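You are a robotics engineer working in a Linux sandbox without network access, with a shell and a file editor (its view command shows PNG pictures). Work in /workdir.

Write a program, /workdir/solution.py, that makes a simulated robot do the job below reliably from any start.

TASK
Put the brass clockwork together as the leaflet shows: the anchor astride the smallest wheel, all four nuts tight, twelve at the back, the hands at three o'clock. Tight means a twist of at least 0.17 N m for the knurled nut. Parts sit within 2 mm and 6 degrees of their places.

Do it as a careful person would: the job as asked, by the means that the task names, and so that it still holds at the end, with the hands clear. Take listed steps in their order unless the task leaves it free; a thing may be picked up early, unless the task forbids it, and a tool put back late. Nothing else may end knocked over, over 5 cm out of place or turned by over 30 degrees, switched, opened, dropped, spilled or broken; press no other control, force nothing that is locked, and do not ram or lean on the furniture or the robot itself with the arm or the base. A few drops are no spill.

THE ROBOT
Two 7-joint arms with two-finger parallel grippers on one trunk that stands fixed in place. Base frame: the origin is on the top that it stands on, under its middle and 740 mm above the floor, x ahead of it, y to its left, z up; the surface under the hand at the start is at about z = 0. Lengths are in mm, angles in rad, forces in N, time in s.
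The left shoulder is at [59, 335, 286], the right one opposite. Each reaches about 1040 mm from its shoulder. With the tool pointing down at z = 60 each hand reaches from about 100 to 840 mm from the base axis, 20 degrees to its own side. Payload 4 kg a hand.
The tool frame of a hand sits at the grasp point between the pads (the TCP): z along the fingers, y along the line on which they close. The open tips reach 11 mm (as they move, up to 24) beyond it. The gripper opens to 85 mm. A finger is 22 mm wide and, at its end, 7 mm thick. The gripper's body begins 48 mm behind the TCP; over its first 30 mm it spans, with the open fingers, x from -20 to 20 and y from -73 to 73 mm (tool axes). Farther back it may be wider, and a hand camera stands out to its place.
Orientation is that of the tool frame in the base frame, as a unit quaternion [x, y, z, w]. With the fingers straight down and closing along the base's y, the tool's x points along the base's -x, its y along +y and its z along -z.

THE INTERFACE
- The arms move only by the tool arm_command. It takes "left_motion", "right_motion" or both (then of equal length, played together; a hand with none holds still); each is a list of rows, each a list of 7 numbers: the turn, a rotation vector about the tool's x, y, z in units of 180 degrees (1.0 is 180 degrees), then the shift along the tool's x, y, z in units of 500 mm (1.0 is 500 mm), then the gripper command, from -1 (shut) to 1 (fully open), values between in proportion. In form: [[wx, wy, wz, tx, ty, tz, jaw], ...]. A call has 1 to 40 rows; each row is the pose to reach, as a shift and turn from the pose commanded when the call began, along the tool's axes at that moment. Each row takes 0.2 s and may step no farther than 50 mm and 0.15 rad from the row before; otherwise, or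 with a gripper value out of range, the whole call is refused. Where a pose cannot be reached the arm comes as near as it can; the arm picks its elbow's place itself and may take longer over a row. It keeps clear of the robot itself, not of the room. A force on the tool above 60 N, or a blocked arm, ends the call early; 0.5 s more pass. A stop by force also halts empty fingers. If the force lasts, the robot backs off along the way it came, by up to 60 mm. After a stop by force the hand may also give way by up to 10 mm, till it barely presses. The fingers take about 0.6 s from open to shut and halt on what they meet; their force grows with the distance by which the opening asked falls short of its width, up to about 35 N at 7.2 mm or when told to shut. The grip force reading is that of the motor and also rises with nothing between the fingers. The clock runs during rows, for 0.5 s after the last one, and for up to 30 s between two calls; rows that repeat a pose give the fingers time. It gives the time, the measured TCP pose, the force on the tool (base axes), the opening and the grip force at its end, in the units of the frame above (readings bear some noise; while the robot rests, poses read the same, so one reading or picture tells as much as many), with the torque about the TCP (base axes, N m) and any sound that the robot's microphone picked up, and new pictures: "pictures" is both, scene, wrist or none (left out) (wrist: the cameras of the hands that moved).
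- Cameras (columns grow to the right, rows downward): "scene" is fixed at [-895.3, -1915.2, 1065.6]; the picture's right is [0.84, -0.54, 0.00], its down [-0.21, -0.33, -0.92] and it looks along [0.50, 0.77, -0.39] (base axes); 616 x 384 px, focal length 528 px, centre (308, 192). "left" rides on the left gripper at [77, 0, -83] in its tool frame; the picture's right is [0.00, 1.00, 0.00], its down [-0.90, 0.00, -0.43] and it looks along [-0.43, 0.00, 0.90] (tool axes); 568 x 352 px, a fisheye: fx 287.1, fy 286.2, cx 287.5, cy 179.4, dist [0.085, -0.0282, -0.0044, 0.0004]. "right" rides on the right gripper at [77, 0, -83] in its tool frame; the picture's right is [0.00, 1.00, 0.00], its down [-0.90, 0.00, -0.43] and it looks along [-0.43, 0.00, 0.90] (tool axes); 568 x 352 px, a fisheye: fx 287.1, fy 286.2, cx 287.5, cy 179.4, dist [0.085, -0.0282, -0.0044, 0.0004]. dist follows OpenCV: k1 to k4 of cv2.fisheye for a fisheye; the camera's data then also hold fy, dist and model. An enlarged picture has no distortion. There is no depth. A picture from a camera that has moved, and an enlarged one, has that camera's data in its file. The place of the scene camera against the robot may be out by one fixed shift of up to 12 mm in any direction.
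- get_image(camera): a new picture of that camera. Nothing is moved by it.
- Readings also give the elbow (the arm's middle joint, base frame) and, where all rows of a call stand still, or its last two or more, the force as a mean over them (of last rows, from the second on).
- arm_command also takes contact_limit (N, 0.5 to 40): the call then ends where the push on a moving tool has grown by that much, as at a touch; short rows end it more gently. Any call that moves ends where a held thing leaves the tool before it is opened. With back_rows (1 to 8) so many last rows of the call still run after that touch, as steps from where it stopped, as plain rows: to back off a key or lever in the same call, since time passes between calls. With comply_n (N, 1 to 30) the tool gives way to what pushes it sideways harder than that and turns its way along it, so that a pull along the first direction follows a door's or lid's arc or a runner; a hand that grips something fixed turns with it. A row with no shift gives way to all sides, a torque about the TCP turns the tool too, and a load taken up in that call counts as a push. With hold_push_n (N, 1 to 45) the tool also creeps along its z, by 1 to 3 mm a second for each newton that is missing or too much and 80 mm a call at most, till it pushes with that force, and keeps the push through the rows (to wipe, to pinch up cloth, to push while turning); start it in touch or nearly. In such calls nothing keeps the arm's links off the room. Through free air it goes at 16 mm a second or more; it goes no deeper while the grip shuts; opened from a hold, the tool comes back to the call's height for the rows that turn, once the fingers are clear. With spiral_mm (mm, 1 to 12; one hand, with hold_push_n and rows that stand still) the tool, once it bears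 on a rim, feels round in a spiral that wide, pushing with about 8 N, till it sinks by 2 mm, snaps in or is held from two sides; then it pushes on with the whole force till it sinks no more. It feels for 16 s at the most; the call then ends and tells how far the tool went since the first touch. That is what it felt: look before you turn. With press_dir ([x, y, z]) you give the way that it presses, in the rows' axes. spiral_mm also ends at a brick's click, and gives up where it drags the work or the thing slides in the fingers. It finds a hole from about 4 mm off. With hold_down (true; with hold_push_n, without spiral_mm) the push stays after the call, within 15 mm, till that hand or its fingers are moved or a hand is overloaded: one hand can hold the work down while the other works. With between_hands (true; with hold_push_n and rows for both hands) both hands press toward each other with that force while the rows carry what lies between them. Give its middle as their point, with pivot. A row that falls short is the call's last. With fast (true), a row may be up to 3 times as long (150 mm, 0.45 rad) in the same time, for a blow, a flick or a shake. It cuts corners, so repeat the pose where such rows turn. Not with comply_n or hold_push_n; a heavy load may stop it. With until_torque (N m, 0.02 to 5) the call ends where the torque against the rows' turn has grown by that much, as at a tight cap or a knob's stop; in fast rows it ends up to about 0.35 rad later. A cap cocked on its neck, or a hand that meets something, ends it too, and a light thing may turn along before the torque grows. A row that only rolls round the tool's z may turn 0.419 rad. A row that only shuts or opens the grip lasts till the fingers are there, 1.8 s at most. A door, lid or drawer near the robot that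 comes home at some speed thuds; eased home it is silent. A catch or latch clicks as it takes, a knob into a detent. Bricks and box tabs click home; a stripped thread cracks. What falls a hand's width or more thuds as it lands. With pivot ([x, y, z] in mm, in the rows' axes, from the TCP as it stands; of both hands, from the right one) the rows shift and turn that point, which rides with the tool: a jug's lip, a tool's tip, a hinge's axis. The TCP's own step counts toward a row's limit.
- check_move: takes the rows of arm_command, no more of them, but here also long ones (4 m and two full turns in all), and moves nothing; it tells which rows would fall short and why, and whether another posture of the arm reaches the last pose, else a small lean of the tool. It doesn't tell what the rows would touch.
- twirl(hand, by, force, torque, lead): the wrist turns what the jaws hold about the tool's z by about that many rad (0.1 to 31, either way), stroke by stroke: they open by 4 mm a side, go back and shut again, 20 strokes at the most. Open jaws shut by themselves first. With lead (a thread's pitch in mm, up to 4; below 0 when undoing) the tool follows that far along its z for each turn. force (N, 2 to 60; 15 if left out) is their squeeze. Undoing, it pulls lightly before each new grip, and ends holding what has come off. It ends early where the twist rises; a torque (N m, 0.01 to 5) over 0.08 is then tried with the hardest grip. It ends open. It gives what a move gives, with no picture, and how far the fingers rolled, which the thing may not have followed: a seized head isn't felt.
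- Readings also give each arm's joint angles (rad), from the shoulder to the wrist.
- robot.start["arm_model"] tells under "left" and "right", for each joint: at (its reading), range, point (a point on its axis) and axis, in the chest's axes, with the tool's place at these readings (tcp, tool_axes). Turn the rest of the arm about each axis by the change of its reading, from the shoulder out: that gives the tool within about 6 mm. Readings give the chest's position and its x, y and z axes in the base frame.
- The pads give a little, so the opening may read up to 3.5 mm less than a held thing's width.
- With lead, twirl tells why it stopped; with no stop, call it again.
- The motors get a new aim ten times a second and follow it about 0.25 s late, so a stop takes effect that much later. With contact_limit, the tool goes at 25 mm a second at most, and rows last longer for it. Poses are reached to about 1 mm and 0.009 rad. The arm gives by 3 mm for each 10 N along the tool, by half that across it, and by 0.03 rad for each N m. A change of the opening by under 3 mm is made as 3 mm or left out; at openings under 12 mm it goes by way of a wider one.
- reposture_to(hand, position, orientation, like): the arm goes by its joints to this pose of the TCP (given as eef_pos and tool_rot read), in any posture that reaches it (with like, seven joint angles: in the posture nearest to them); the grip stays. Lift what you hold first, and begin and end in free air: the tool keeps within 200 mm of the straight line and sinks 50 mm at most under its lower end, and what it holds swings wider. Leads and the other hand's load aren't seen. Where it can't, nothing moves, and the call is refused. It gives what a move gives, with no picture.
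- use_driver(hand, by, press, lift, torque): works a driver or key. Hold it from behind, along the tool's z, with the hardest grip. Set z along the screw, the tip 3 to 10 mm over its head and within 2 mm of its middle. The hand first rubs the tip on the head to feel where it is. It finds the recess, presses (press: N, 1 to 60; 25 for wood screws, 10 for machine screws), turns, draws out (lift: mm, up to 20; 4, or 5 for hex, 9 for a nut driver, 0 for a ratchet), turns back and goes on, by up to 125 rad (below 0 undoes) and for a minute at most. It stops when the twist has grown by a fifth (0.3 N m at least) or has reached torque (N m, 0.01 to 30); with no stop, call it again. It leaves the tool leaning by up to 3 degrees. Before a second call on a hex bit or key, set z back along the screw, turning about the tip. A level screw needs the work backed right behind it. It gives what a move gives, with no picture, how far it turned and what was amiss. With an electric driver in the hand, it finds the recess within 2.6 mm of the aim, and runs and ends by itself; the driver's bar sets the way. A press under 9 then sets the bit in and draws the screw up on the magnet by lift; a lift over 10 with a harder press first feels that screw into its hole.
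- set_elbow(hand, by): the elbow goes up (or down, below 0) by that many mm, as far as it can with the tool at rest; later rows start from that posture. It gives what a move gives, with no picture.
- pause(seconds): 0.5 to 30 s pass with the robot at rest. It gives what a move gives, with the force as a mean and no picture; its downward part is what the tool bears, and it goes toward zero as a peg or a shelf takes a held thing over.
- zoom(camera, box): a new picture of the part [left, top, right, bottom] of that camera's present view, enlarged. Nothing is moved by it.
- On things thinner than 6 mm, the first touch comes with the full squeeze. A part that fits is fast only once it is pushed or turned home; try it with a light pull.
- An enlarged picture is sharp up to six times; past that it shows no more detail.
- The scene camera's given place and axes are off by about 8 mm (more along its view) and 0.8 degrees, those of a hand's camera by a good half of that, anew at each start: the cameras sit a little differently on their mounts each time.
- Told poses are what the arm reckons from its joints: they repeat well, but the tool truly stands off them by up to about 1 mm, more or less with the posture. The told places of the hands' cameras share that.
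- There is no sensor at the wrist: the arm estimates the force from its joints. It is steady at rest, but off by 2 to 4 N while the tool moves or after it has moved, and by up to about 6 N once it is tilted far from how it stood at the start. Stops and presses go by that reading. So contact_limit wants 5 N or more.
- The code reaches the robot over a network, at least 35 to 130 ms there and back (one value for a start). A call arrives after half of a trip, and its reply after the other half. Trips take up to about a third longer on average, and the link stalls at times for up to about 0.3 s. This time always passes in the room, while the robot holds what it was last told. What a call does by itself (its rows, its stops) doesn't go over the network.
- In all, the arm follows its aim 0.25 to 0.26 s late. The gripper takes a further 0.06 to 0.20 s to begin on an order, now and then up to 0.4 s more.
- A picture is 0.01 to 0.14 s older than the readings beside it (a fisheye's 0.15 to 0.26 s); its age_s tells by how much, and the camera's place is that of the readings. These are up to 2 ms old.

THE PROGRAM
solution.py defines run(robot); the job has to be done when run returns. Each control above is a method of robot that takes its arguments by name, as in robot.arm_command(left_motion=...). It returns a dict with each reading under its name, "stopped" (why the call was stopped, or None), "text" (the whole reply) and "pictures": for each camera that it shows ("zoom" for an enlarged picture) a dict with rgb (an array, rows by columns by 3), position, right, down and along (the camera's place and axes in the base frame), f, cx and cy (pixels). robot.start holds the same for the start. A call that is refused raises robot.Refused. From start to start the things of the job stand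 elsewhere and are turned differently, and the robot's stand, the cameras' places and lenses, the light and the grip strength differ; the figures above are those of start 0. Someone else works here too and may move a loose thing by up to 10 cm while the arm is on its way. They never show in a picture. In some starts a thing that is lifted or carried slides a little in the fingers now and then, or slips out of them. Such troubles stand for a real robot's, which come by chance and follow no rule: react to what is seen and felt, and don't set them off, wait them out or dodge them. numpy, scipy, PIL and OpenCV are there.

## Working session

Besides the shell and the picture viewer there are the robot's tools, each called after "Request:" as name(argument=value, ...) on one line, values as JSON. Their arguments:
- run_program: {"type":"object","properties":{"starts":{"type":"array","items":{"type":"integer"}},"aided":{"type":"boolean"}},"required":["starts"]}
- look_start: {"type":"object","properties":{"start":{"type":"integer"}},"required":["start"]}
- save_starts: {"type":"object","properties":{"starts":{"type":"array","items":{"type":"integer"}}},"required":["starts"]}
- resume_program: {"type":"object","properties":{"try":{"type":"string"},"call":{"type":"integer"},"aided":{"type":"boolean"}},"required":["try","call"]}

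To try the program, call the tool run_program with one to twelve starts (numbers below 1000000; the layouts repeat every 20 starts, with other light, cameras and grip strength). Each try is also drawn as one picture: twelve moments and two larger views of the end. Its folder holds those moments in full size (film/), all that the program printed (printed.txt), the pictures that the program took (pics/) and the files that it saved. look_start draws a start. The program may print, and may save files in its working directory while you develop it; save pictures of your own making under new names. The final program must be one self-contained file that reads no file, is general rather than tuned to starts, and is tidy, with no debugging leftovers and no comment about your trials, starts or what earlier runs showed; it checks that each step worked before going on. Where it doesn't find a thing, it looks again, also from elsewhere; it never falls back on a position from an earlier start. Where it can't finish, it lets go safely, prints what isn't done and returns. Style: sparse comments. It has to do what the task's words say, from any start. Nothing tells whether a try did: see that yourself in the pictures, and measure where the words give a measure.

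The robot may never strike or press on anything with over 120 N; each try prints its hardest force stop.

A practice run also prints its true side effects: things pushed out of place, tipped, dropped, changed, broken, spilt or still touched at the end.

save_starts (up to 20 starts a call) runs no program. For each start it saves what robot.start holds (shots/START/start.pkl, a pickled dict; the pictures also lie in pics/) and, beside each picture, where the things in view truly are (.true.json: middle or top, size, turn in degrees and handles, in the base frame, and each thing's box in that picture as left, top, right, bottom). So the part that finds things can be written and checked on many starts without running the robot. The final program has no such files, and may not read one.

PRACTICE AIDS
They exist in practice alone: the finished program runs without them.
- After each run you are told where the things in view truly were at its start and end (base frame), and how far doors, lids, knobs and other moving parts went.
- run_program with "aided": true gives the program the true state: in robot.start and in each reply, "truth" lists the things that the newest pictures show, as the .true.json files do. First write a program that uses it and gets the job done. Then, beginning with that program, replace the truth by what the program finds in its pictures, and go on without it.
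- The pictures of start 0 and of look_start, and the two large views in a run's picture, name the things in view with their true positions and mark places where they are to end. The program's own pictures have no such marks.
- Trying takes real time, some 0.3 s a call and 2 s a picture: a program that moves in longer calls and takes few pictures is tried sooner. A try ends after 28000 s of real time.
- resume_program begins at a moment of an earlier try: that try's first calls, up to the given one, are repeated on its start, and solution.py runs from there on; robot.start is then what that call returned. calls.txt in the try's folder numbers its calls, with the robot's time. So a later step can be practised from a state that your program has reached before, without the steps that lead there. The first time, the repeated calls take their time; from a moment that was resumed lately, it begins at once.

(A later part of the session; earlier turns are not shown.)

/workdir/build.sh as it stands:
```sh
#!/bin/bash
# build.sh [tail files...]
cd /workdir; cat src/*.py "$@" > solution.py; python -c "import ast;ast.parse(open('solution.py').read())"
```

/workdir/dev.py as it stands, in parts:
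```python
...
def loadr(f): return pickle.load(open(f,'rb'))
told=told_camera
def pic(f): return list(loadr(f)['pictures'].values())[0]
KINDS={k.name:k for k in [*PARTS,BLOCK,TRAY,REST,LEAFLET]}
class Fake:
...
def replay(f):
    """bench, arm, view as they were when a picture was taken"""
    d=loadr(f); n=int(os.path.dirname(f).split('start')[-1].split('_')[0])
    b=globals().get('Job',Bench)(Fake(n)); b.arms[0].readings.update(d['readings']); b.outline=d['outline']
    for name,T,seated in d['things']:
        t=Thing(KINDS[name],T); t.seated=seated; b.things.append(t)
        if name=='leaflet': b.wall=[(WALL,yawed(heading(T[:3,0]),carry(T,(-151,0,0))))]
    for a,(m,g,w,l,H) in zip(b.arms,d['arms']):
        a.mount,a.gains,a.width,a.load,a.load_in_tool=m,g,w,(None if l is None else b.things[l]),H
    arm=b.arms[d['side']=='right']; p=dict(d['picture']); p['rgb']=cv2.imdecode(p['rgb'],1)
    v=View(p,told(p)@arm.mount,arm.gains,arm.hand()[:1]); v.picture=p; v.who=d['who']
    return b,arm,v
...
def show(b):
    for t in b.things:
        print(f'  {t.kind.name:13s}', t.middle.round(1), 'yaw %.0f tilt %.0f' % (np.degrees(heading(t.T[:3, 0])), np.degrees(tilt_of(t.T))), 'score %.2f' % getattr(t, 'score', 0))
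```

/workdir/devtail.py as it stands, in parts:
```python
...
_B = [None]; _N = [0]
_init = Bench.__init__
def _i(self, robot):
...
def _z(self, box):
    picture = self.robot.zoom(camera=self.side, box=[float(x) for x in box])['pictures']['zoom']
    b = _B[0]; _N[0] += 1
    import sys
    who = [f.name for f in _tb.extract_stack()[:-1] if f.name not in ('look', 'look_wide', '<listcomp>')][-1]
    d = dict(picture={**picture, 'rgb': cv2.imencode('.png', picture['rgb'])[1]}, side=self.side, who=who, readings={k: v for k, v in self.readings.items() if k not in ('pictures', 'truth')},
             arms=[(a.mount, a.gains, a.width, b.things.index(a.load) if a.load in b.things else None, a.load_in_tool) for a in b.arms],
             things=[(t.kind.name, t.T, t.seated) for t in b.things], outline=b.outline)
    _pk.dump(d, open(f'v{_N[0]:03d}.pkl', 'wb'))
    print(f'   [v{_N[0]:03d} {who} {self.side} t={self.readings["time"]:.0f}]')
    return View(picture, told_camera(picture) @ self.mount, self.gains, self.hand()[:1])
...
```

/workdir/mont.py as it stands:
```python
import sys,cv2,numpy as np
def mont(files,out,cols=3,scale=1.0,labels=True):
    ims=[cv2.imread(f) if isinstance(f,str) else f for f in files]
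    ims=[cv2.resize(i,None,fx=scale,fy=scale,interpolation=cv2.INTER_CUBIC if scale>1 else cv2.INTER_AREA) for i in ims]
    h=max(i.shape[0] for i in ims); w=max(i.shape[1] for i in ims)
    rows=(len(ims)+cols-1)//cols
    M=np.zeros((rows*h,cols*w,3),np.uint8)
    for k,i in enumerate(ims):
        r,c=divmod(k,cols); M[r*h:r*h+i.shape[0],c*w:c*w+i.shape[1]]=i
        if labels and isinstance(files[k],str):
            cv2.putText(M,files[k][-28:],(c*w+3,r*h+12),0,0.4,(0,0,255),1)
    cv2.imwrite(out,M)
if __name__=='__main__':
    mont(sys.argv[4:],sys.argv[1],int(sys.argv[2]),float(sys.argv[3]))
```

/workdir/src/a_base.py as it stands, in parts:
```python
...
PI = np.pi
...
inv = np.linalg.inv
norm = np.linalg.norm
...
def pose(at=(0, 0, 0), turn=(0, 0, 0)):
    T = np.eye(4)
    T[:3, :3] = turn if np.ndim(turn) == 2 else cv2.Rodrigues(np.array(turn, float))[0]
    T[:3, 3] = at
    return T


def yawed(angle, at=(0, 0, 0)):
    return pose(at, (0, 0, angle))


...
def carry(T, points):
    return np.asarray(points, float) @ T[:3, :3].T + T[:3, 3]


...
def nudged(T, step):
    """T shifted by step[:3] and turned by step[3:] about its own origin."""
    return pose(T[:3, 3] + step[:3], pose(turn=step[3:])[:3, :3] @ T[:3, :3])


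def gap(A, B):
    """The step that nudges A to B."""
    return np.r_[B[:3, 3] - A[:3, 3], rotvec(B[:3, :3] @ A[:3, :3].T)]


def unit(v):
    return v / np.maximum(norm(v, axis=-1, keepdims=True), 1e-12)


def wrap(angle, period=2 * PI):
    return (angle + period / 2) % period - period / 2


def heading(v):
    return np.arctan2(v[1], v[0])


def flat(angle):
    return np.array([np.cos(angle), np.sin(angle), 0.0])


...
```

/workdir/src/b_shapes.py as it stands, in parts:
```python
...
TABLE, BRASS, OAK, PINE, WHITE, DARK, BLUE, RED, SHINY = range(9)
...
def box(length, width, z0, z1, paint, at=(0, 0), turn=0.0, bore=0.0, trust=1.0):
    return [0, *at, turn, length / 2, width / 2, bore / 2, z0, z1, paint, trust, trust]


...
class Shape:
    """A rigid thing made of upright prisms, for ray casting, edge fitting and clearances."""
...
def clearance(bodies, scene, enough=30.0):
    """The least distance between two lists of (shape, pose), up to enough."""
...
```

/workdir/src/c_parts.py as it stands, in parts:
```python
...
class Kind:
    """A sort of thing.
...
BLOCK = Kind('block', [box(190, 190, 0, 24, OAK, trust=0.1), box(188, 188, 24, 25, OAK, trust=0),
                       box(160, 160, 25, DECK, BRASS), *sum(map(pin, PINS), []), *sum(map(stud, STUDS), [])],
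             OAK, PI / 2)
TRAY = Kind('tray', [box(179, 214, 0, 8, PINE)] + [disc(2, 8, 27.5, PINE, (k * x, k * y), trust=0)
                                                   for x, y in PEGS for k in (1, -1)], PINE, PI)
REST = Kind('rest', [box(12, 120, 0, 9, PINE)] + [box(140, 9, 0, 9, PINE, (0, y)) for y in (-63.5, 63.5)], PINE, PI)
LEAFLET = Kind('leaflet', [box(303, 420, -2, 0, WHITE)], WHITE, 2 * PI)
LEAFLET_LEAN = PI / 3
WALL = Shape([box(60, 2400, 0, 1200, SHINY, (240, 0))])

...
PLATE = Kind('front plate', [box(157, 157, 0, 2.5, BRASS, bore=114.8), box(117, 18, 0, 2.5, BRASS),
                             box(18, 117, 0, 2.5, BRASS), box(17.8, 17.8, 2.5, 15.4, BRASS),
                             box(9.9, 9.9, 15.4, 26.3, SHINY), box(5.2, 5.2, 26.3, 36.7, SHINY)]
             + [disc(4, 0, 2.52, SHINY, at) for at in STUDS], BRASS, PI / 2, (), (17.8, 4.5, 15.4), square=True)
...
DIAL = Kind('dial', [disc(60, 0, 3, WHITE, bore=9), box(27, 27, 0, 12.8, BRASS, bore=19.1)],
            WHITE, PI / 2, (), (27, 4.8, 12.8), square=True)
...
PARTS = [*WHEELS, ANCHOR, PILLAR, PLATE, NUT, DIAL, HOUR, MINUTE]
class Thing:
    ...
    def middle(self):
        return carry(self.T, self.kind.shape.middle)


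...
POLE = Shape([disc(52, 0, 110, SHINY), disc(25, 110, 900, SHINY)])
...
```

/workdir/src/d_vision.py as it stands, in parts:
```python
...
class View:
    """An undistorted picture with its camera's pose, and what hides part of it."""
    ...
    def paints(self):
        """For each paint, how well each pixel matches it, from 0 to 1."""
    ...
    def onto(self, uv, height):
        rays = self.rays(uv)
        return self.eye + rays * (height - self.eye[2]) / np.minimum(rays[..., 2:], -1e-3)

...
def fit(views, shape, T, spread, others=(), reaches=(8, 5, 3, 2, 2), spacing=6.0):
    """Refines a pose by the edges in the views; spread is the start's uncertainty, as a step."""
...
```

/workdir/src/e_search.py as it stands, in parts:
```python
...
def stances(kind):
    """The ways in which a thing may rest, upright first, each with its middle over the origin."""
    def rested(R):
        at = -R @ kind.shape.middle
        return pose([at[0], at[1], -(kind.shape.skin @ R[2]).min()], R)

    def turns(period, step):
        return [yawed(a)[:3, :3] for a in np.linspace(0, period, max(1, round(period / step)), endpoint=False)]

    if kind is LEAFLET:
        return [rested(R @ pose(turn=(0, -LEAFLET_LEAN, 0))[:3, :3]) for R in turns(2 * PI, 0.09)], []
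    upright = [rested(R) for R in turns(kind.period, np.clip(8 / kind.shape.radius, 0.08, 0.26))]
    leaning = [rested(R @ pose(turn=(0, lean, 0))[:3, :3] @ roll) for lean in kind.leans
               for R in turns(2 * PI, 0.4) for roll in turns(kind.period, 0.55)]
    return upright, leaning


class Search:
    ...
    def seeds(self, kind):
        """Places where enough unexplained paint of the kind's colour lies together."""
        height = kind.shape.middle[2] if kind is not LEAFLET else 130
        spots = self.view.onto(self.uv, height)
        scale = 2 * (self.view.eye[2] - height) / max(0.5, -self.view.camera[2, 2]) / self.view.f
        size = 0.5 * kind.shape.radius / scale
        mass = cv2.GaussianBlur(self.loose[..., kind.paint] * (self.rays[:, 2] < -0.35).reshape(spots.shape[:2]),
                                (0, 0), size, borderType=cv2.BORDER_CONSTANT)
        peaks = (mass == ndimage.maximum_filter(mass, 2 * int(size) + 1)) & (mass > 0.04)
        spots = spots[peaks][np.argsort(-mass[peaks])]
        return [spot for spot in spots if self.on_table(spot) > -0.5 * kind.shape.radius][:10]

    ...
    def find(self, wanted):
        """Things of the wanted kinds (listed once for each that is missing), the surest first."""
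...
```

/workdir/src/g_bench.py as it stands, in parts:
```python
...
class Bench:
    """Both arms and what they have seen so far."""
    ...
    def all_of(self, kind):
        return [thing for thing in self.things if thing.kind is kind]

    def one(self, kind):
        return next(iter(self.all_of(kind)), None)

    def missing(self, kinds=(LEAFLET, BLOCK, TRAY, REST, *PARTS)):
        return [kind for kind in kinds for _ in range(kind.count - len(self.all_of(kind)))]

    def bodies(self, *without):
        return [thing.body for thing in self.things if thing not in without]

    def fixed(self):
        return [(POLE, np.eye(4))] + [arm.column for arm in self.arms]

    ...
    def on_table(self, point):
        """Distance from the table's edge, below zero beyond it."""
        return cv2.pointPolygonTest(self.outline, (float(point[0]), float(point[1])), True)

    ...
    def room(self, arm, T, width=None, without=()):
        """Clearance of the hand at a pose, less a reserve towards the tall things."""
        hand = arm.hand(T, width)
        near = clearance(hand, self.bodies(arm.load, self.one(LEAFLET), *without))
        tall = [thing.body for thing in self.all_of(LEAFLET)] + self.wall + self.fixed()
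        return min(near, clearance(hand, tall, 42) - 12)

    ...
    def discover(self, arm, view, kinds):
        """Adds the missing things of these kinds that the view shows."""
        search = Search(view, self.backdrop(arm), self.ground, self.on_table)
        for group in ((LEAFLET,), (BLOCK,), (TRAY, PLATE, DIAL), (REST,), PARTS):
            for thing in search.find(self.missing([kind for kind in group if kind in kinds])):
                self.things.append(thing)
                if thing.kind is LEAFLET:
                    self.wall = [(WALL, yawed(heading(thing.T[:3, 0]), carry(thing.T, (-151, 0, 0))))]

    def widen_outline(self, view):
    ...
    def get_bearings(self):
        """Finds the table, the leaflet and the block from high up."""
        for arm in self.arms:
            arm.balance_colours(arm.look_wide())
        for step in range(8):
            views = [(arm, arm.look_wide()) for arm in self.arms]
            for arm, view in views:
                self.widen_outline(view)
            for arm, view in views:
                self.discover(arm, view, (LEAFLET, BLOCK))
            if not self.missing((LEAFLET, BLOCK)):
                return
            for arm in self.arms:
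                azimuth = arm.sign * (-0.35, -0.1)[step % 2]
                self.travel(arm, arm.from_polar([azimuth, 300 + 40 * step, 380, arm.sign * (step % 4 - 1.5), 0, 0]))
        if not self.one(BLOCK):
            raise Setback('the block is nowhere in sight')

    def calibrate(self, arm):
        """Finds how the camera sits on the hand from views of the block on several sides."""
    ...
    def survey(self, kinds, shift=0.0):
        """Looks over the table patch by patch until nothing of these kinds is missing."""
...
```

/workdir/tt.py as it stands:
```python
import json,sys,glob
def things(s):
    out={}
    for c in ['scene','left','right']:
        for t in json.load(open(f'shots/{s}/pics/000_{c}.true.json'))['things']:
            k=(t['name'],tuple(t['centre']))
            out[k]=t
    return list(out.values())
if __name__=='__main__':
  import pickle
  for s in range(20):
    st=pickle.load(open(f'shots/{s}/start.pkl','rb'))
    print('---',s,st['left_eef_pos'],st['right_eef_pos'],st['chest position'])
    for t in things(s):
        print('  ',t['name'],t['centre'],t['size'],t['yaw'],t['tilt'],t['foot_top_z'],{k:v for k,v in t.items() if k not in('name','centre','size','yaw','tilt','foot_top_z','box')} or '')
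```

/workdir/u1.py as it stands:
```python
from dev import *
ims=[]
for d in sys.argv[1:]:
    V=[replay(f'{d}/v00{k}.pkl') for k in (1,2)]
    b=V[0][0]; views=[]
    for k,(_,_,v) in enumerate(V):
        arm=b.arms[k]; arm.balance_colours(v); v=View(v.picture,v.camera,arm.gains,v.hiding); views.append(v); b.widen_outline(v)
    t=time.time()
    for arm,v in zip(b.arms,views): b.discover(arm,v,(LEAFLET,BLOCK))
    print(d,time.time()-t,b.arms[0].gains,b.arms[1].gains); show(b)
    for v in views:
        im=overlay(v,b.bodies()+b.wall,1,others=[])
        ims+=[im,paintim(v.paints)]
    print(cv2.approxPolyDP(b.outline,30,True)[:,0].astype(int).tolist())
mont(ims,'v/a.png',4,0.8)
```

View /workdir/v/a.png

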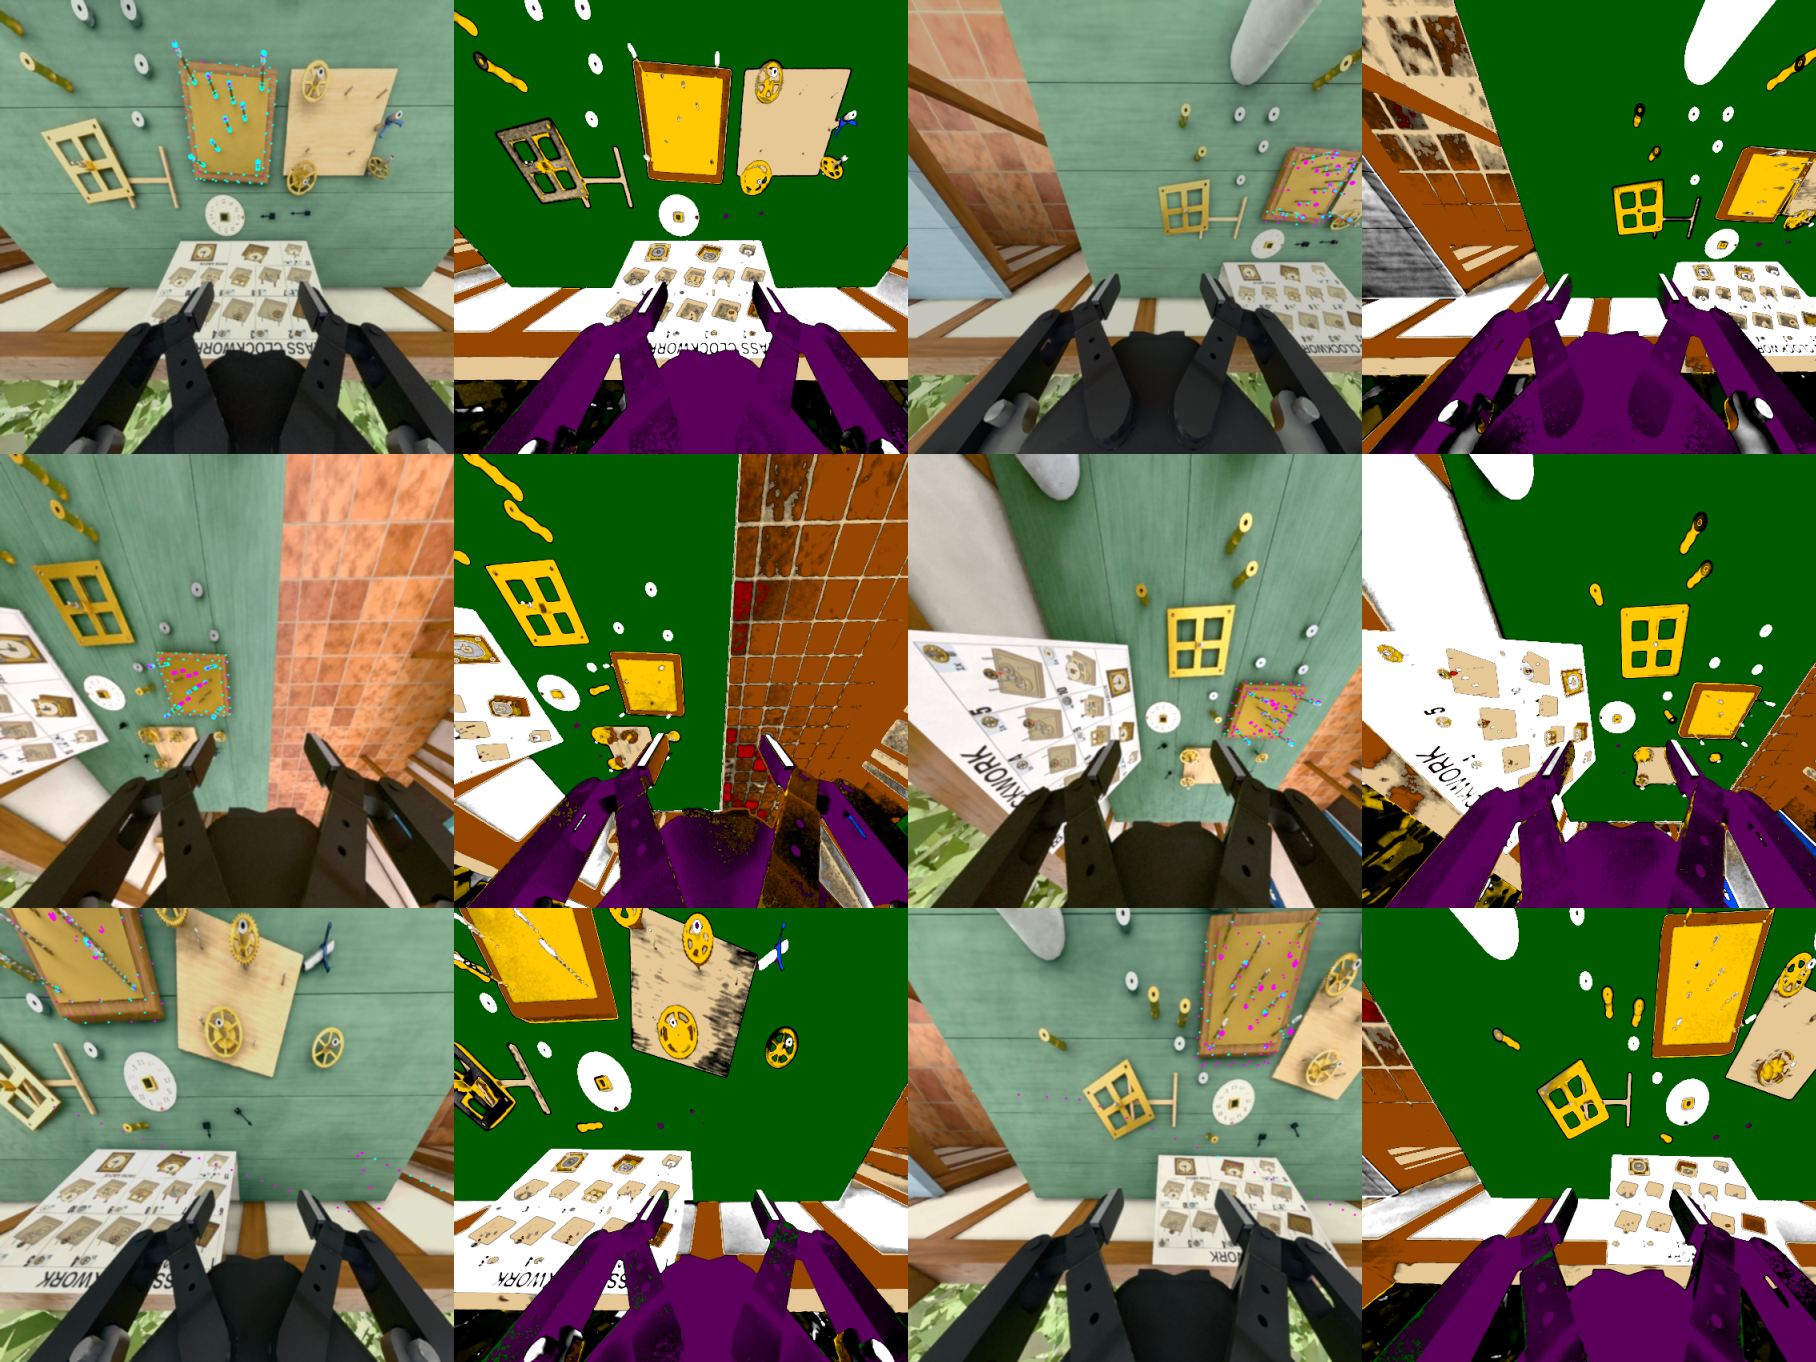

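```bash
cd /workdir; python - <<'E'
s=open('src/e_search.py').read()
s=s.replace('''    if kind is LEAFLET:
        return [rested(R @ pose(turn=(0, -LEAFLET_LEAN, 0))[:3, :3]) for R in turns(2 * PI, 0.09)], []
''','')
s=s.replace("height = kind.shape.middle[2] if kind is not LEAFLET else 130","height = kind.shape.middle[2]")
s+='''

def find_leaflet(views, on_table):
    """The leaflet's pose, from the longest straight border of white on green well inside the table."""
    points, inward = [], []
    for view in views:
        green, white = (cv2.GaussianBlur(view.paints[..., k], (0, 0), 1.5) for k in (TABLE, WHITE))
        v, u = np.nonzero((green > 0.4) & (white > 0.25) & view.downward)
        uv, slope = np.c_[u, v].astype(float), np.dstack(np.gradient(green)[::-1])[v, u]
        points.append(view.onto(uv, 0))
        inward.append(view.onto(uv - unit(slope), 0) - points[-1])
    points, inward = np.vstack(points), np.vstack(inward)
    inside = np.array([on_table(p) > 70 for p in points], bool)
    points, inward, best = points[inside], inward[inside], (32, None)
    for angle in np.arange(0, 2 * PI, 0.015):
        local = carry(yawed(-angle), points[inward @ flat(angle) > 0])
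        if len(local) < 50:
            continue
        cells = np.histogram2d(local[:, 0], local[:, 1], 240, [(-1200, 1200)] * 2)[0] > 0
        cells = cells[1:] | cells[:-1]
        lengths = ndimage.uniform_filter1d(cells.astype(float), 42, axis=1) * 42
        i, j = np.unravel_index(lengths.argmax(), lengths.shape)
        if lengths[i, j] > best[0]:
            near = (np.abs(local[:, :2] - (10 * i - 1190, 10 * j - 1200)) < (10, 230)).all(1)
            best = lengths[i, j], carry(yawed(angle), local[near]), angle
    if best[1] is None:
        return None
    *along, x, y = cv2.fitLine(best[1][:, :2].astype(np.float32), cv2.DIST_HUBER, 0, 0.1, 0.001).ravel()
    foot = yawed(best[2] + wrap(heading(along) - PI / 2 - best[2], PI), (x, y, 0))
    ends = np.percentile(carry(inv(foot), best[1])[:, 1], (0.5, 99.5))
    return foot @ pose((0, ends.mean(), 0))
'''
open('src/e_search.py','w').write(s)
s=open('src/c_parts.py').read()
s=s.replace('''LEAFLET = Kind('leaflet', [box(303, 420, -2, 0, WHITE)], WHITE, 2 * PI)
LEAFLET_LEAN = PI / 3
''','''LEAFLET = Shape([box(315, 450, -60, 3, SHINY, (150, 0))])
LEAFLET_LEAN = pose(turn=(0, -PI / 3, 0))
''')
open('src/c_parts.py','w').write(s)
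s=open('src/g_bench.py').read()
s=s.replace("kinds=(LEAFLET, BLOCK, TRAY, REST, *PARTS)","kinds=(BLOCK, TRAY, REST, *PARTS)")
s=s.replace("return [(POLE, np.eye(4))] + [arm.column for arm in self.arms]","return [(POLE, np.eye(4))] + [arm.column for arm in self.arms] + self.wall")
s=s.replace('''        near = clearance(hand, self.bodies(arm.load, self.one(LEAFLET), *without))
        tall = [thing.body for thing in self.all_of(LEAFLET)] + self.wall + self.fixed()
        return min(near, clearance(hand, tall, 42) - 12)''','''        return min(clearance(hand, self.bodies(arm.load, *without)), clearance(hand, self.fixed(), 40) - 10)''')
s=s.replace('''        for group in ((LEAFLET,), (BLOCK,), (TRAY, PLATE, DIAL), (REST,), PARTS):
            for thing in search.find(self.missing([kind for kind in group if kind in kinds])):
                self.things.append(thing)
                if thing.kind is LEAFLET:
                    self.wall = [(WALL, yawed(heading(thing.T[:3, 0]), carry(thing.T, (-151, 0, 0))))]
''','''        for group in ((BLOCK,), (TRAY, PLATE, DIAL), (REST,), PARTS):
            self.things += search.find(self.missing([kind for kind in group if kind in kinds]))
''')
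s=s.replace('''            for arm, view in views:
                self.discover(arm, view, (LEAFLET, BLOCK))
            if not self.missing((LEAFLET, BLOCK)):
                return
''','''            foot = None if self.wall else find_leaflet([view for _, view in views], self.on_table)
            if foot is not None:
                self.wall = [(LEAFLET, foot @ LEAFLET_LEAN), (WALL, foot)]
            for arm, view in views:
                self.discover(arm, view, [BLOCK])
            if self.wall and self.one(BLOCK):
                return
''')
open('src/g_bench.py','w').write(s)
s=open('dev.py').read()
s=s.replace("[*PARTS,BLOCK,TRAY,REST,LEAFLET]","[*PARTS,BLOCK,TRAY,REST]").replace("""        if name=='leaflet': b.wall=[(WALL,yawed(heading(T[:3,0]),carry(T,(-151,0,0))))]
""","""    if d.get('wall') is not None: b.wall=[(LEAFLET,d['wall']@LEAFLET_LEAN),(WALL,d['wall'])]
""")
open('dev.py','w').write(s)
s=open('devtail.py').read()
s=s.replace("outline=b.outline)","outline=b.outline, wall=b.wall[1][1] if b.wall else None)")
s=s.replace("""    print(f'   [v{_N[0]:03d} {who} {self.side} t={self.readings["time"]:.0f}]')""","""    _log(f'   [v{_N[0]:03d} {who} {self.side}]')""")
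s=s.replace("_init = Bench.__init__","""def _log(*a):
    t = _B[0].arms[0].readings['time'] if _B[0] else 0
    with open('log.txt', 'a') as f:
        f.write(f'{t:6.1f} {_time.time() - _T0:5.0f} ' + ' '.join(str(x) for x in a) + '\\n')
_T0 = _time.time()
_say = print
print = _log
_init = Bench.__init__""")
open('devtail.py','w').write(s)
s=open('u1.py').read()
s=s.replace("    for arm,v in zip(b.arms,views): b.discover(arm,v,(LEAFLET,BLOCK))","    foot=find_leaflet(views,b.on_table); print(foot[:3,3],np.degrees(heading(foot[:3,0]))); b.wall=[(LEAFLET, foot @ LEAFLET_LEAN), (WALL, foot)]\n    for arm,v in zip(b.arms,views): b.discover(arm,v,(BLOCK,))")
open('u1.py','w').write(s)
E
python u1.py runs/010_start22 runs/010_start26 runs/010_start27
cat > x_survey.py <<'E'

def run(robot):
    b = Bench(robot)
    try:
        b.get_bearings()
        print(b.wall[1][1][:3, 3], heading(b.wall[1][1][:3, 0])); show(b)
        for arm in b.arms:
            b.calibrate(arm)
            print(arm.side, gap(np.eye(4), arm.mount) * [1, 1, 1, 1e3, 1e3, 1e3], '\n', b.last_misfit.reshape(-1, 6)); show(b)
        b.survey(PARTS)
        show(b)
        _say('missing', [k.name for k in b.missing()])
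    except Exception:
        print(_tb.format_exc()); _say(_tb.format_exc()[-300:])
E
./build.sh devtail.py x_survey.py
```

```text
[575.97 -83.91   0.  ] -0.34860602504828075
runs/010_start22 1.143641471862793 [0.94 0.94 0.85] [0.81 0.82 0.74]
  block         [328.5 -84.5  45.1] yaw 86 tilt 0 score 0.87
[[-6, -851], [690, -847], [766, -760], [783, 564], [588, 637], [149, 325], [-4, -141]]
[ 554.19 -233.46    0.  ] -89.8757955144215
runs/010_start26 1.301358699798584 [1.16 1.08 1.17] [1.27 1.32 1.49]
  block         [538.9 182.9  45.7] yaw 88 tilt 0 score 0.64
[[1112, 418], [124, 419], [55, 201], [53, -435], [961, -366]]
[535.51 103.41   0.  ] -1.145238308703548
runs/010_start27 1.258993148803711 [1.06 0.97 0.86] [1.1  1.04 0.94]
  block         [177.1  92.9  45.6] yaw 1 tilt 0 score 0.62
[[745, 851], [376, 849], [145, 684], [37, 286], [38, -565], [124, -645], [731, -637]]
```

Request:
run_program(starts=[22,26,30])

```text
start 22: the program ran to its end; ended at 73 s after 38 calls; force stops 0; side effects: none; picture: runs/011_start22/film.png
truly, at the start (base frame, mm): movement block middle [324.0, -85.0, 46.0], turned 87.0 degrees; great wheel middle [418.0, 91.0, 30.0], turned 60.0 degrees; centre wheel middle [389.0, 280.0, 23.0], turned 19.0 degrees; third wheel middle [260.0, 88.0, 33.0], turned -90.0 degrees; escape wheel middle [117.0, 38.0, 25.0], turned -129.0 degrees; anchor middle [320.0, 256.0, 33.0], turned 28.0 degrees; pillar middle [66.0, -98.0, 26.0], turned -17.0 degrees; pillar middle [170.0, -476.0, 26.0], turned 71.0 degrees; pillar middle [243.0, -428.0, 26.0], turned 14.0 degrees; pillar middle [104.0, -158.0, 26.0], turned 12.0 degrees; front plate middle [385.0, -456.0, 24.0], turned -83.0 degrees; clock face middle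 [511.0, -123.0, 7.0], turned -1.0 degrees; hour hand middle [510.0, 7.0, 5.0], turned -177.0 degrees; minute hand middle [501.0, 105.0, 5.0], turned -178.0 degrees; knurled nut middle [221.0, -252.0, 6.0], turned -68.0 degrees; knurled nut middle [299.0, -293.0, 6.0], turned 77.0 degrees
truly, at the end (base frame, mm): movement block middle [324.0, -85.0, 46.0], turned 87.0 degrees; great wheel middle [418.0, 91.0, 30.0], turned 60.0 degrees; centre wheel middle [389.0, 280.0, 23.0], turned 19.0 degrees; third wheel middle [260.0, 88.0, 33.0], turned -90.0 degrees; escape wheel middle [117.0, 38.0, 25.0], turned -129.0 degrees; anchor middle [320.0, 256.0, 33.0], turned 28.0 degrees; pillar middle [66.0, -98.0, 26.0], turned -17.0 degrees; pillar middle [170.0, -476.0, 26.0], turned 71.0 degrees; pillar middle [243.0, -428.0, 26.0], turned 14.0 degrees; pillar middle [104.0, -158.0, 26.0], turned 12.0 degrees; front plate middle [385.0, -456.0, 24.0], turned -83.0 degrees; clock face middle [511.0, -123.0, 7.0], turned -1.0 degrees; hour hand middle [510.0, 7.0, 5.0], turned -177.0 degrees; minute hand middle [501.0, 105.0, 5.0], turned -178.0 degrees; knurled nut middle [221.0, -252.0, 6.0], turned -68.0 degrees; knurled nut middle [299.0, -293.0, 6.0], turned 77.0 degrees
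missing ['rest']

start 26: the program ran to its end; ended at 102 s after 50 calls; force stops 0; side effects: none; picture: runs/011_start26/film.png
truly, at the start (base frame, mm): movement block middle [538.0, 178.0, 46.0], turned -3.0 degrees; great wheel middle [721.0, -42.0, 33.0], turned 137.0 degrees; centre wheel middle [865.0, -39.0, 33.0], turned 109.0 degrees; third wheel middle [718.0, 66.0, 33.0], turned -11.0 degrees; escape wheel middle [717.0, 228.0, 25.0], turned 57.0 degrees; anchor middle [798.0, 197.0, 25.0], turned 170.0 degrees; pillar middle [163.0, -5.0, 26.0], turned 12.0 degrees; pillar middle [217.0, 22.0, 26.0], turned 76.0 degrees; pillar middle [248.0, -186.0, 26.0], turned -161.0 degrees; pillar middle [542.0, 24.0, 26.0], turned -96.0 degrees; front plate middle [340.0, -51.0, 27.0], turned -177.0 degrees; clock face middle [563.0, -144.0, 7.0], turned 177.0 degrees; hour hand middle [693.0, -152.0, 5.0], turned -144.0 degrees; minute hand middle [863.0, -125.0, 5.0], turned -114.0 degrees; knurled nut middle [479.0, 12.0, 6.0], turned 177.0 degrees; knurled nut middle [383.0, 125.0, 6.0], turned 177.0 degrees
truly, at the end (base frame, mm): movement block middle [538.0, 178.0, 46.0], turned -3.0 degrees; great wheel middle [721.0, -42.0, 33.0], turned 137.0 degrees; centre wheel middle [865.0, -39.0, 33.0], turned 109.0 degrees; third wheel middle [718.0, 66.0, 33.0], turned -11.0 degrees; escape wheel middle [717.0, 228.0, 25.0], turned 57.0 degrees; anchor middle [798.0, 197.0, 25.0], turned 170.0 degrees; pillar middle [163.0, -5.0, 26.0], turned 12.0 degrees; pillar middle [217.0, 22.0, 26.0], turned 76.0 degrees; pillar middle [248.0, -186.0, 26.0], turned -161.0 degrees; pillar middle [542.0, 24.0, 26.0], turned -96.0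 degrees; front plate middle [340.0, -51.0, 27.0], turned -177.0 degrees; clock face middle [563.0, -144.0, 7.0], turned 177.0 degrees; hour hand middle [693.0, -152.0, 5.0], turned -144.0 degrees; minute hand middle [863.0, -125.0, 5.0], turned -114.0 degrees; knurled nut middle [479.0, 12.0, 6.0], turned 177.0 degrees; knurled nut middle [383.0, 125.0, 6.0], turned 177.0 degrees
missing ['rest']

start 30: the program ran to its end; ended at 94 s after 44 calls; force stops 0; side effects: none; picture: runs/011_start30/film.png
truly, at the start (base frame, mm): movement block middle [299.0, 12.0, 46.0], turned -82.0 degrees; great wheel middle [470.0, 187.0, 25.0], turned 61.0 degrees; centre wheel middle [426.0, 422.0, 25.0], turned -2.0 degrees; third wheel middle [307.0, 190.0, 33.0], turned 93.0 degrees; escape wheel middle [387.0, 299.0, 33.0], turned 158.0 degrees; anchor middle [242.0, 423.0, 25.0], turned -97.0 degrees; pillar middle [105.0, -184.0, 26.0], turned 24.0 degrees; pillar middle [257.0, -320.0, 26.0], turned -108.0 degrees; pillar middle [177.0, -324.0, 26.0], turned -35.0 degrees; pillar middle [184.0, -234.0, 26.0], turned 69.0 degrees; front plate middle [456.0, -246.0, 27.0], turned 178.0 degrees; clock face middle [501.0, 42.0, 7.0], turned 100.0 degrees; hour hand middle [456.0, 214.0, 5.0], turned -74.0 degrees; minute hand middle [469.0, 294.0, 5.0], turned 51.0 degrees; knurled nut middle [171.0, -124.0, 6.0], turned -8.0 degrees; knurled nut middle [263.0, -129.0, 6.0], turned -130.0 degrees
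truly, at the end (base frame, mm): movement block middle [299.0, 12.0, 46.0], turned -82.0 degrees; great wheel middle [470.0, 187.0, 25.0], turned 61.0 degrees; centre wheel middle [426.0, 422.0, 25.0], turned -2.0 degrees; third wheel middle [307.0, 190.0, 33.0], turned 93.0 degrees; escape wheel middle [387.0, 299.0, 33.0], turned 158.0 degrees; anchor middle [242.0, 423.0, 25.0], turned -97.0 degrees; pillar middle [105.0, -184.0, 26.0], turned 24.0 degrees; pillar middle [257.0, -320.0, 26.0], turned -108.0 degrees; pillar middle [177.0, -324.0, 26.0], turned -35.0 degrees; pillar middle [184.0, -234.0, 26.0], turned 69.0 degrees; front plate middle [456.0, -246.0, 27.0], turned 178.0 degrees; clock face middle [501.0, 42.0, 7.0], turned 100.0 degrees; hour hand middle [456.0, 214.0, 5.0], turned -74.0 degrees; minute hand middle [469.0, 294.0, 5.0], turned 51.0 degrees; knurled nut middle [171.0, -124.0, 6.0], turned -8.0 degrees; knurled nut middle [263.0, -129.0, 6.0], turned -130.0 degrees
missing []
```

```bash
cd /workdir; cat runs/011_start22/log.txt | cut -c1-150; tail -n 32 runs/011_start26/log.txt; tail -n 28 runs/011_start30/log.txt
```

```text
   0.0     1    [v001 get_bearings left]
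   0.0     2    [v002 get_bearings right]
   0.0     3    [v003 get_bearings left]
   0.0     4    [v004 get_bearings right]
   0.0     5 [577.87 -83.53   0.  ] 0.0019876082711896004
   0.0     5   block         [328.3 -84.5  45.1] yaw 87 tilt 0 score 0.87
   4.7     8    [v005 calibrate left]
   8.0    10    [v006 calibrate left]
  11.8    13    [v007 calibrate left]
  14.8    16    [v008 calibrate left]
  17.9    19    [v009 calibrate left]
  21.6    22    [v010 calibrate left]
  21.6    22 left [ 0.69 -3.13 -4.36 -2.12 -1.58 -0.25] 
 [[ 0.17 -0.78 -1.09 -0.14 -0.11 -0.02]
 [ 0.07  0.1   0.46 -0.02 -0.82 -0.02]
 [-0.14 -0.12 -0.14  0.11  0.28  0.45]
 [ 0.37  1.29  0.66  0.06 -0.94  0.07]
 [ 0.51 -1.06 -0.18 -0.09 -0.19  0.38]
 [ 0.57 -0.12  0.34 -0.6  -0.72 -0.56]
 [-1.88 -0.7  -0.63  0.05  0.02 -0.7 ]
 [ 0.12  0.77  0.37  0.3  -0.94  0.38]]
  21.6    22   block         [324.4 -84.4  45.8] yaw 87 tilt 0 score 0.87
  31.4    29    [v011 calibrate right]
  34.9    32    [v012 calibrate right]
  37.9    34    [v013 calibrate right]
  41.3    37    [v014 calibrate right]
  45.3    40    [v015 calibrate right]
  48.2    43    [v016 calibrate right]
  48.2    43 right [  3.91   2.06  -9.97 -14.53   5.28   2.41] 
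 [[ 0.98  0.51 -2.49 -0.97  0.35  0.16]
 [-0.05  0.1  -0.18  0.14 -0.82  0.05]
 [-0.25  0.22 -0.69  0.47  0.33  0.19]
 [-0.51  0.13  0.58  0.72 -0.65  0.07]
 [ 0.42  0.29 -0.22 -0.39 -0.41  0.07]
 [ 0.31  0.1  -0.01  0.18 -1.14 -0.1 ]
 [ 0.03 -0.77  0.2  -0.47 -0.37 -0.21]]
  48.2    43   block         [324.1 -85.7  45.6] yaw 86 tilt 0 score 0.87
  48.2    43 viewpoint given up: no place to park the left arm
  48.2    43 viewpoint given up: no place to park the left arm
  48.2    43 viewpoint given up: no place to park the left arm
  52.9    46    [v017 survey left]
  60.5    57    [v018 survey left]
  60.5    61 viewpoint given up: no place to park the right arm
  60.5    61 viewpoint given up: no place to park the right arm
  60.5    61 viewpoint given up: no place to park the right arm
  68.3    66    [v019 survey right]
  73.2    71    [v020 survey right]
  73.2    72   block         [324.1 -85.7  45.6] yaw 86 tilt 0 score 0.87
  73.2    72   tray          [316.1 152.   13.8] yaw -0 tilt 0 score 0.85
  73.2    72   escape wheel  [117.6  37.1  24.5] yaw 51 tilt 0 score 0.78
  73.2    72   third wheel   [261.7  88.1  32.2] yaw 30 tilt 0 score 0.76
  73.2    72   anchor        [325.1 261.1  25. ] yaw 28 tilt 0 score 0.70
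  73.2    72   pillar        [ 66.3 -99.2  25.5] yaw -0 tilt 0 score 0.69
  73.2    72   minute hand   [501.9 107.3   5. ] yaw -179 tilt 0 score 0.75
  73.2    72   hour hand     [510.2   8.    5. ] yaw -177 tilt 0 score 0.72
  73.2    72   great wheel   [417.9  91.2  29. ] yaw -1 tilt 17 score 0.80
  73.2    72   centre wheel  [389.7 281.2  24. ] yaw -162 tilt 37 score 0.71
  73.2    72   front plate   [ 388.9 -464.    17.7] yaw 8 tilt 2 score 0.78
  73.2    72   nut           [ 299.5 -294.6    5.9] yaw 0 tilt 0 score 0.88
  73.2    72   nut           [ 159.  -336.6    5.9] yaw 0 tilt 0 score 0.86
  73.2    72   nut           [ 221.3 -253.6    5.9] yaw 0 tilt 0 score 0.85
  73.2    72   pillar        [ 103.7 -158.4   25.5] yaw -0 tilt 0 score 0.84
  73.2    72   nut           [ 158.9 -250.     5.9] yaw 0 tilt 0 score 0.84
  73.2    72   pillar        [ 242.8 -431.3   25.5] yaw -0 tilt 0 score 0.79
  73.2    72   pillar        [ 169.8 -478.5   25.5] yaw -0 tilt 0 score 0.72
  73.2    72   dial          [ 511.4 -124.1    6.6] yaw -1 tilt 0 score 0.81
  47.0    42   block         [537.8 179.   45.4] yaw -3 tilt 0 score 0.64
  54.0    46    [v017 survey right]
  65.2    58    [v018 survey left]
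  72.9    68    [v019 survey left]
  80.1    76    [v020 survey left]
  85.5    81    [v021 survey left]
  88.0    84    [v022 survey right]
  93.5    88    [v023 survey left]
  93.5    89 viewpoint given up: no place to park the right arm
  93.5    89 viewpoint given up: no place to park the right arm
  93.5    89 viewpoint given up: no place to park the right arm
  97.1    91    [v024 survey right]
 102.1    95    [v025 survey right]
 102.1    95   block         [537.8 179.   45.4] yaw -3 tilt 0 score 0.64
 102.1    95   front plate   [340.5 -54.1  23.6] yaw 3 tilt 0 score 0.84
 102.1    95   nut           [381.9 125.3   5.9] yaw -0 tilt 0 score 0.87
 102.1    95   nut           [308.6 227.1   6. ] yaw -0 tilt 0 score 0.86
 102.1    95   pillar        [216.   23.1  25.5] yaw -0 tilt 0 score 0.85
 102.1    95   pillar        [161.4  -4.2  25.5] yaw -0 tilt 0 score 0.85
 102.1    95   pillar        [542.5  23.7  25.5] yaw 0 tilt 0 score 0.86
 102.1    95   nut           [478.5  12.1   6. ] yaw 0 tilt 0 score 0.82
 102.1    95   nut           [401.2 251.9   6. ] yaw 0 tilt 0 score 0.77
 102.1    95   tray          [802.3  36.4  14.2] yaw 90 tilt 0 score 0.80
 102.1    95   escape wheel  [717.2 230.   24.6] yaw -3 tilt 1 score 0.74
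 102.1    95   great wheel   [720.2 -41.7  33.1] yaw 17 tilt 1 score 0.73
 102.1    95   third wheel   [717.4  66.7  32.2] yaw 49 tilt 1 score 0.73
 102.1    95   minute hand   [ 861.1 -125.     5. ] yaw -115 tilt 0 score 0.72
 102.1    95   anchor        [799.  198.6  25. ] yaw 170 tilt 0 score 0.72
 102.1    95   centre wheel  [865.3 -39.5  32.9] yaw 49 tilt 2 score 0.68
 102.1    95   dial          [ 562.6 -143.3    6.7] yaw -1 tilt 0 score 0.79
 102.1    95   pillar        [ 246.  -184.    25.5] yaw -0 tilt 0 score 0.87
 102.1    95   hour hand     [ 691.2 -149.6    5. ] yaw -144 tilt 0 score 0.66
  72.5    66    [v018 survey left]
  72.5    70 viewpoint given up: no place to park the right arm
  72.5    70 viewpoint given up: no place to park the right arm
  72.5    70 viewpoint given up: no place to park the right arm
  80.8    75    [v019 survey right]
  85.8    80    [v020 survey right]
  90.8    84    [v021 survey left]
  94.2    87    [v022 survey left]
  94.2    87   block         [298.2  12.2  45.5] yaw -82 tilt 0 score 0.70
  94.2    87   tray          [315.3 253.   14. ] yaw -0 tilt 0 score 0.88
  94.2    87   nut           [ 170.9 -125.7    5.9] yaw 0 tilt 0 score 0.88
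  94.2    87   nut           [ 261.2 -187.5    6. ] yaw 0 tilt 0 score 0.78
  94.2    87   third wheel   [307.7 190.   32.7] yaw 33 tilt 0 score 0.69
  94.2    87   dial          [501.9  42.3   6.6] yaw 10 tilt 0 score 0.81
  94.2    87   great wheel   [469.9 187.3  23. ] yaw 1 tilt 1 score 0.81
  94.2    87   escape wheel  [385.9 300.7  32.1] yaw 37 tilt 0 score 0.70
  94.2    87   centre wheel  [425.1 424.5  24.2] yaw -2 tilt 1 score 0.68
  94.2    87   minute hand   [470.8 293.7   5. ] yaw 51 tilt 0 score 0.67
  94.2    87   rest          [ 399.9 -247.4    4.5] yaw 173 tilt 0 score 0.55
  94.2    87   nut           [ 254.  -389.7    5.9] yaw 0 tilt 0 score 0.86
  94.2    87   pillar        [ 183.7 -233.9   25.5] yaw 0 tilt 0 score 0.85
  94.2    87   pillar        [ 104.6 -184.1   25.5] yaw -0 tilt 0 score 0.84
  94.2    87   pillar        [ 257.5 -320.7   25.5] yaw 0 tilt 0 score 0.81
  94.2    87   nut           [ 262.9 -128.4    5.9] yaw 0 tilt 0 score 0.81
  94.2    87   pillar        [ 176.8 -324.8   25.5] yaw 0 tilt 0 score 0.76
  94.2    87   front plate   [ 455.3 -246.4   27.1] yaw 88 tilt 0 score 0.80
  94.2    87   anchor        [243.9 424.   25. ] yaw -97 tilt 0 score 0.69
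  94.2    87   hour hand     [456.3 212.4   5.1] yaw -72 tilt 0 score 0.56
```

```bash
cd /workdir; grep -hE " (left|right) \[" runs/011_start*/log.txt; cat > u2.py <<'E'
from dev import *
B=yawed(-PI/2,(320,0,0)); m=loadr('v/mounts3.pkl')
for h in ('left','right'):
    C=[];F=[]
    for k in range(15):
        p=pic(f'runs/007_start3/b_{h}_{k}.pkl'); v=View(p,told(p)@m[h]); f=fit([v],BLOCK.shape,B,[6,6,6,.02,.02,.03],(),(8,5,3,2,2)); C.append(v.camera);F.append(f)
    print(h,[int(norm(c[:3,3]-B[:3,3])) for c in C],np.round([f.share for f in F],2))
    for use in (0,1):
        def res(x):
            X=pose(x[:3],x[3:6]); out=[x[12:]*1e-3]
            for c,f in zip(C,F):
                r=inv(c)@f.T; r[:3,3]*=1+use*x[12]
                w=np.linalg.cholesky(inv(inv(f.info)+np.diag(np.square([.3,.3,.3,.0015,.0015,.0015])))).T
                out.append(w@gap(nudged(B,x[6:12]),c@X@r))
            return np.concatenate(out)
        r=least_squares(res,np.zeros(13),x_scale=[1,1,1,.003,.003,.003]*2+[.003]); print(r.x*([1,1,1,1e3,1e3,1e3]*2+[100]),r.cost, np.sqrt(np.diag(np.linalg.pinv(r.jac.T@r.jac)))[[2,8,12]]*[1,1,100])
E
python u2.py
```

```text
  21.6    22 left [ 0.69 -3.13 -4.36 -2.12 -1.58 -0.25] 
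  48.2    43 right [  3.91   2.06  -9.97 -14.53   5.28   2.41] 
  22.2    23 left [ -1.73   0.97   2.31   0.94 -10.1    4.98] 
  47.0    42 right [-1.24 -5.47  3.6  -1.93 -0.95 -2.47] 
  21.6    22 left [-4.39 -0.86  1.65  7.67  6.38 -1.99] 
  46.4    41 right [-0.41  0.93  0.89 -3.27  0.59  5.19] 
left [351, 351, 351, 352, 351, 327, 326, 326, 326, 327, 302, 301, 301, 301, 302] [0.87 0.85 0.88 0.87 0.88 0.85 0.9  0.87 0.88 0.86 0.82 0.87 0.87 0.82 0.87]
[ 0.04  0.35  0.22  1.24 -0.16  0.29 -0.39 -0.55 -0.55  0.43 -0.26 -0.59  0.  ] 9.703710362658036 [     0.27      0.29 100000.  ]
[ 0.03  0.36  1.1   1.25 -0.16  0.28 -0.39 -0.55 -0.34  0.43 -0.26 -0.58 -0.33] 9.571701918166628 [1.74 0.5  0.64]
right [353, 353, 353, 352, 353, 328, 328, 328, 328, 327, 304, 303, 303, 303, 304] [0.88 0.87 0.87 0.85 0.88 0.89 0.88 0.89 0.89 0.84 0.87 0.83 0.88 0.82 0.84]
[ 0.07  0.39  0.18  1.4  -0.24  0.25 -0.42 -0.15 -0.09  0.16  2.85 -2.58 -0.  ] 15.97640189807757 [     0.27      0.29 100000.  ]
[ 0.05  0.36 -1.13  1.38 -0.24  0.24 -0.43 -0.14 -0.39  0.16  2.84 -2.57  0.48] 15.69780153878997 [1.78 0.5  0.65]
```

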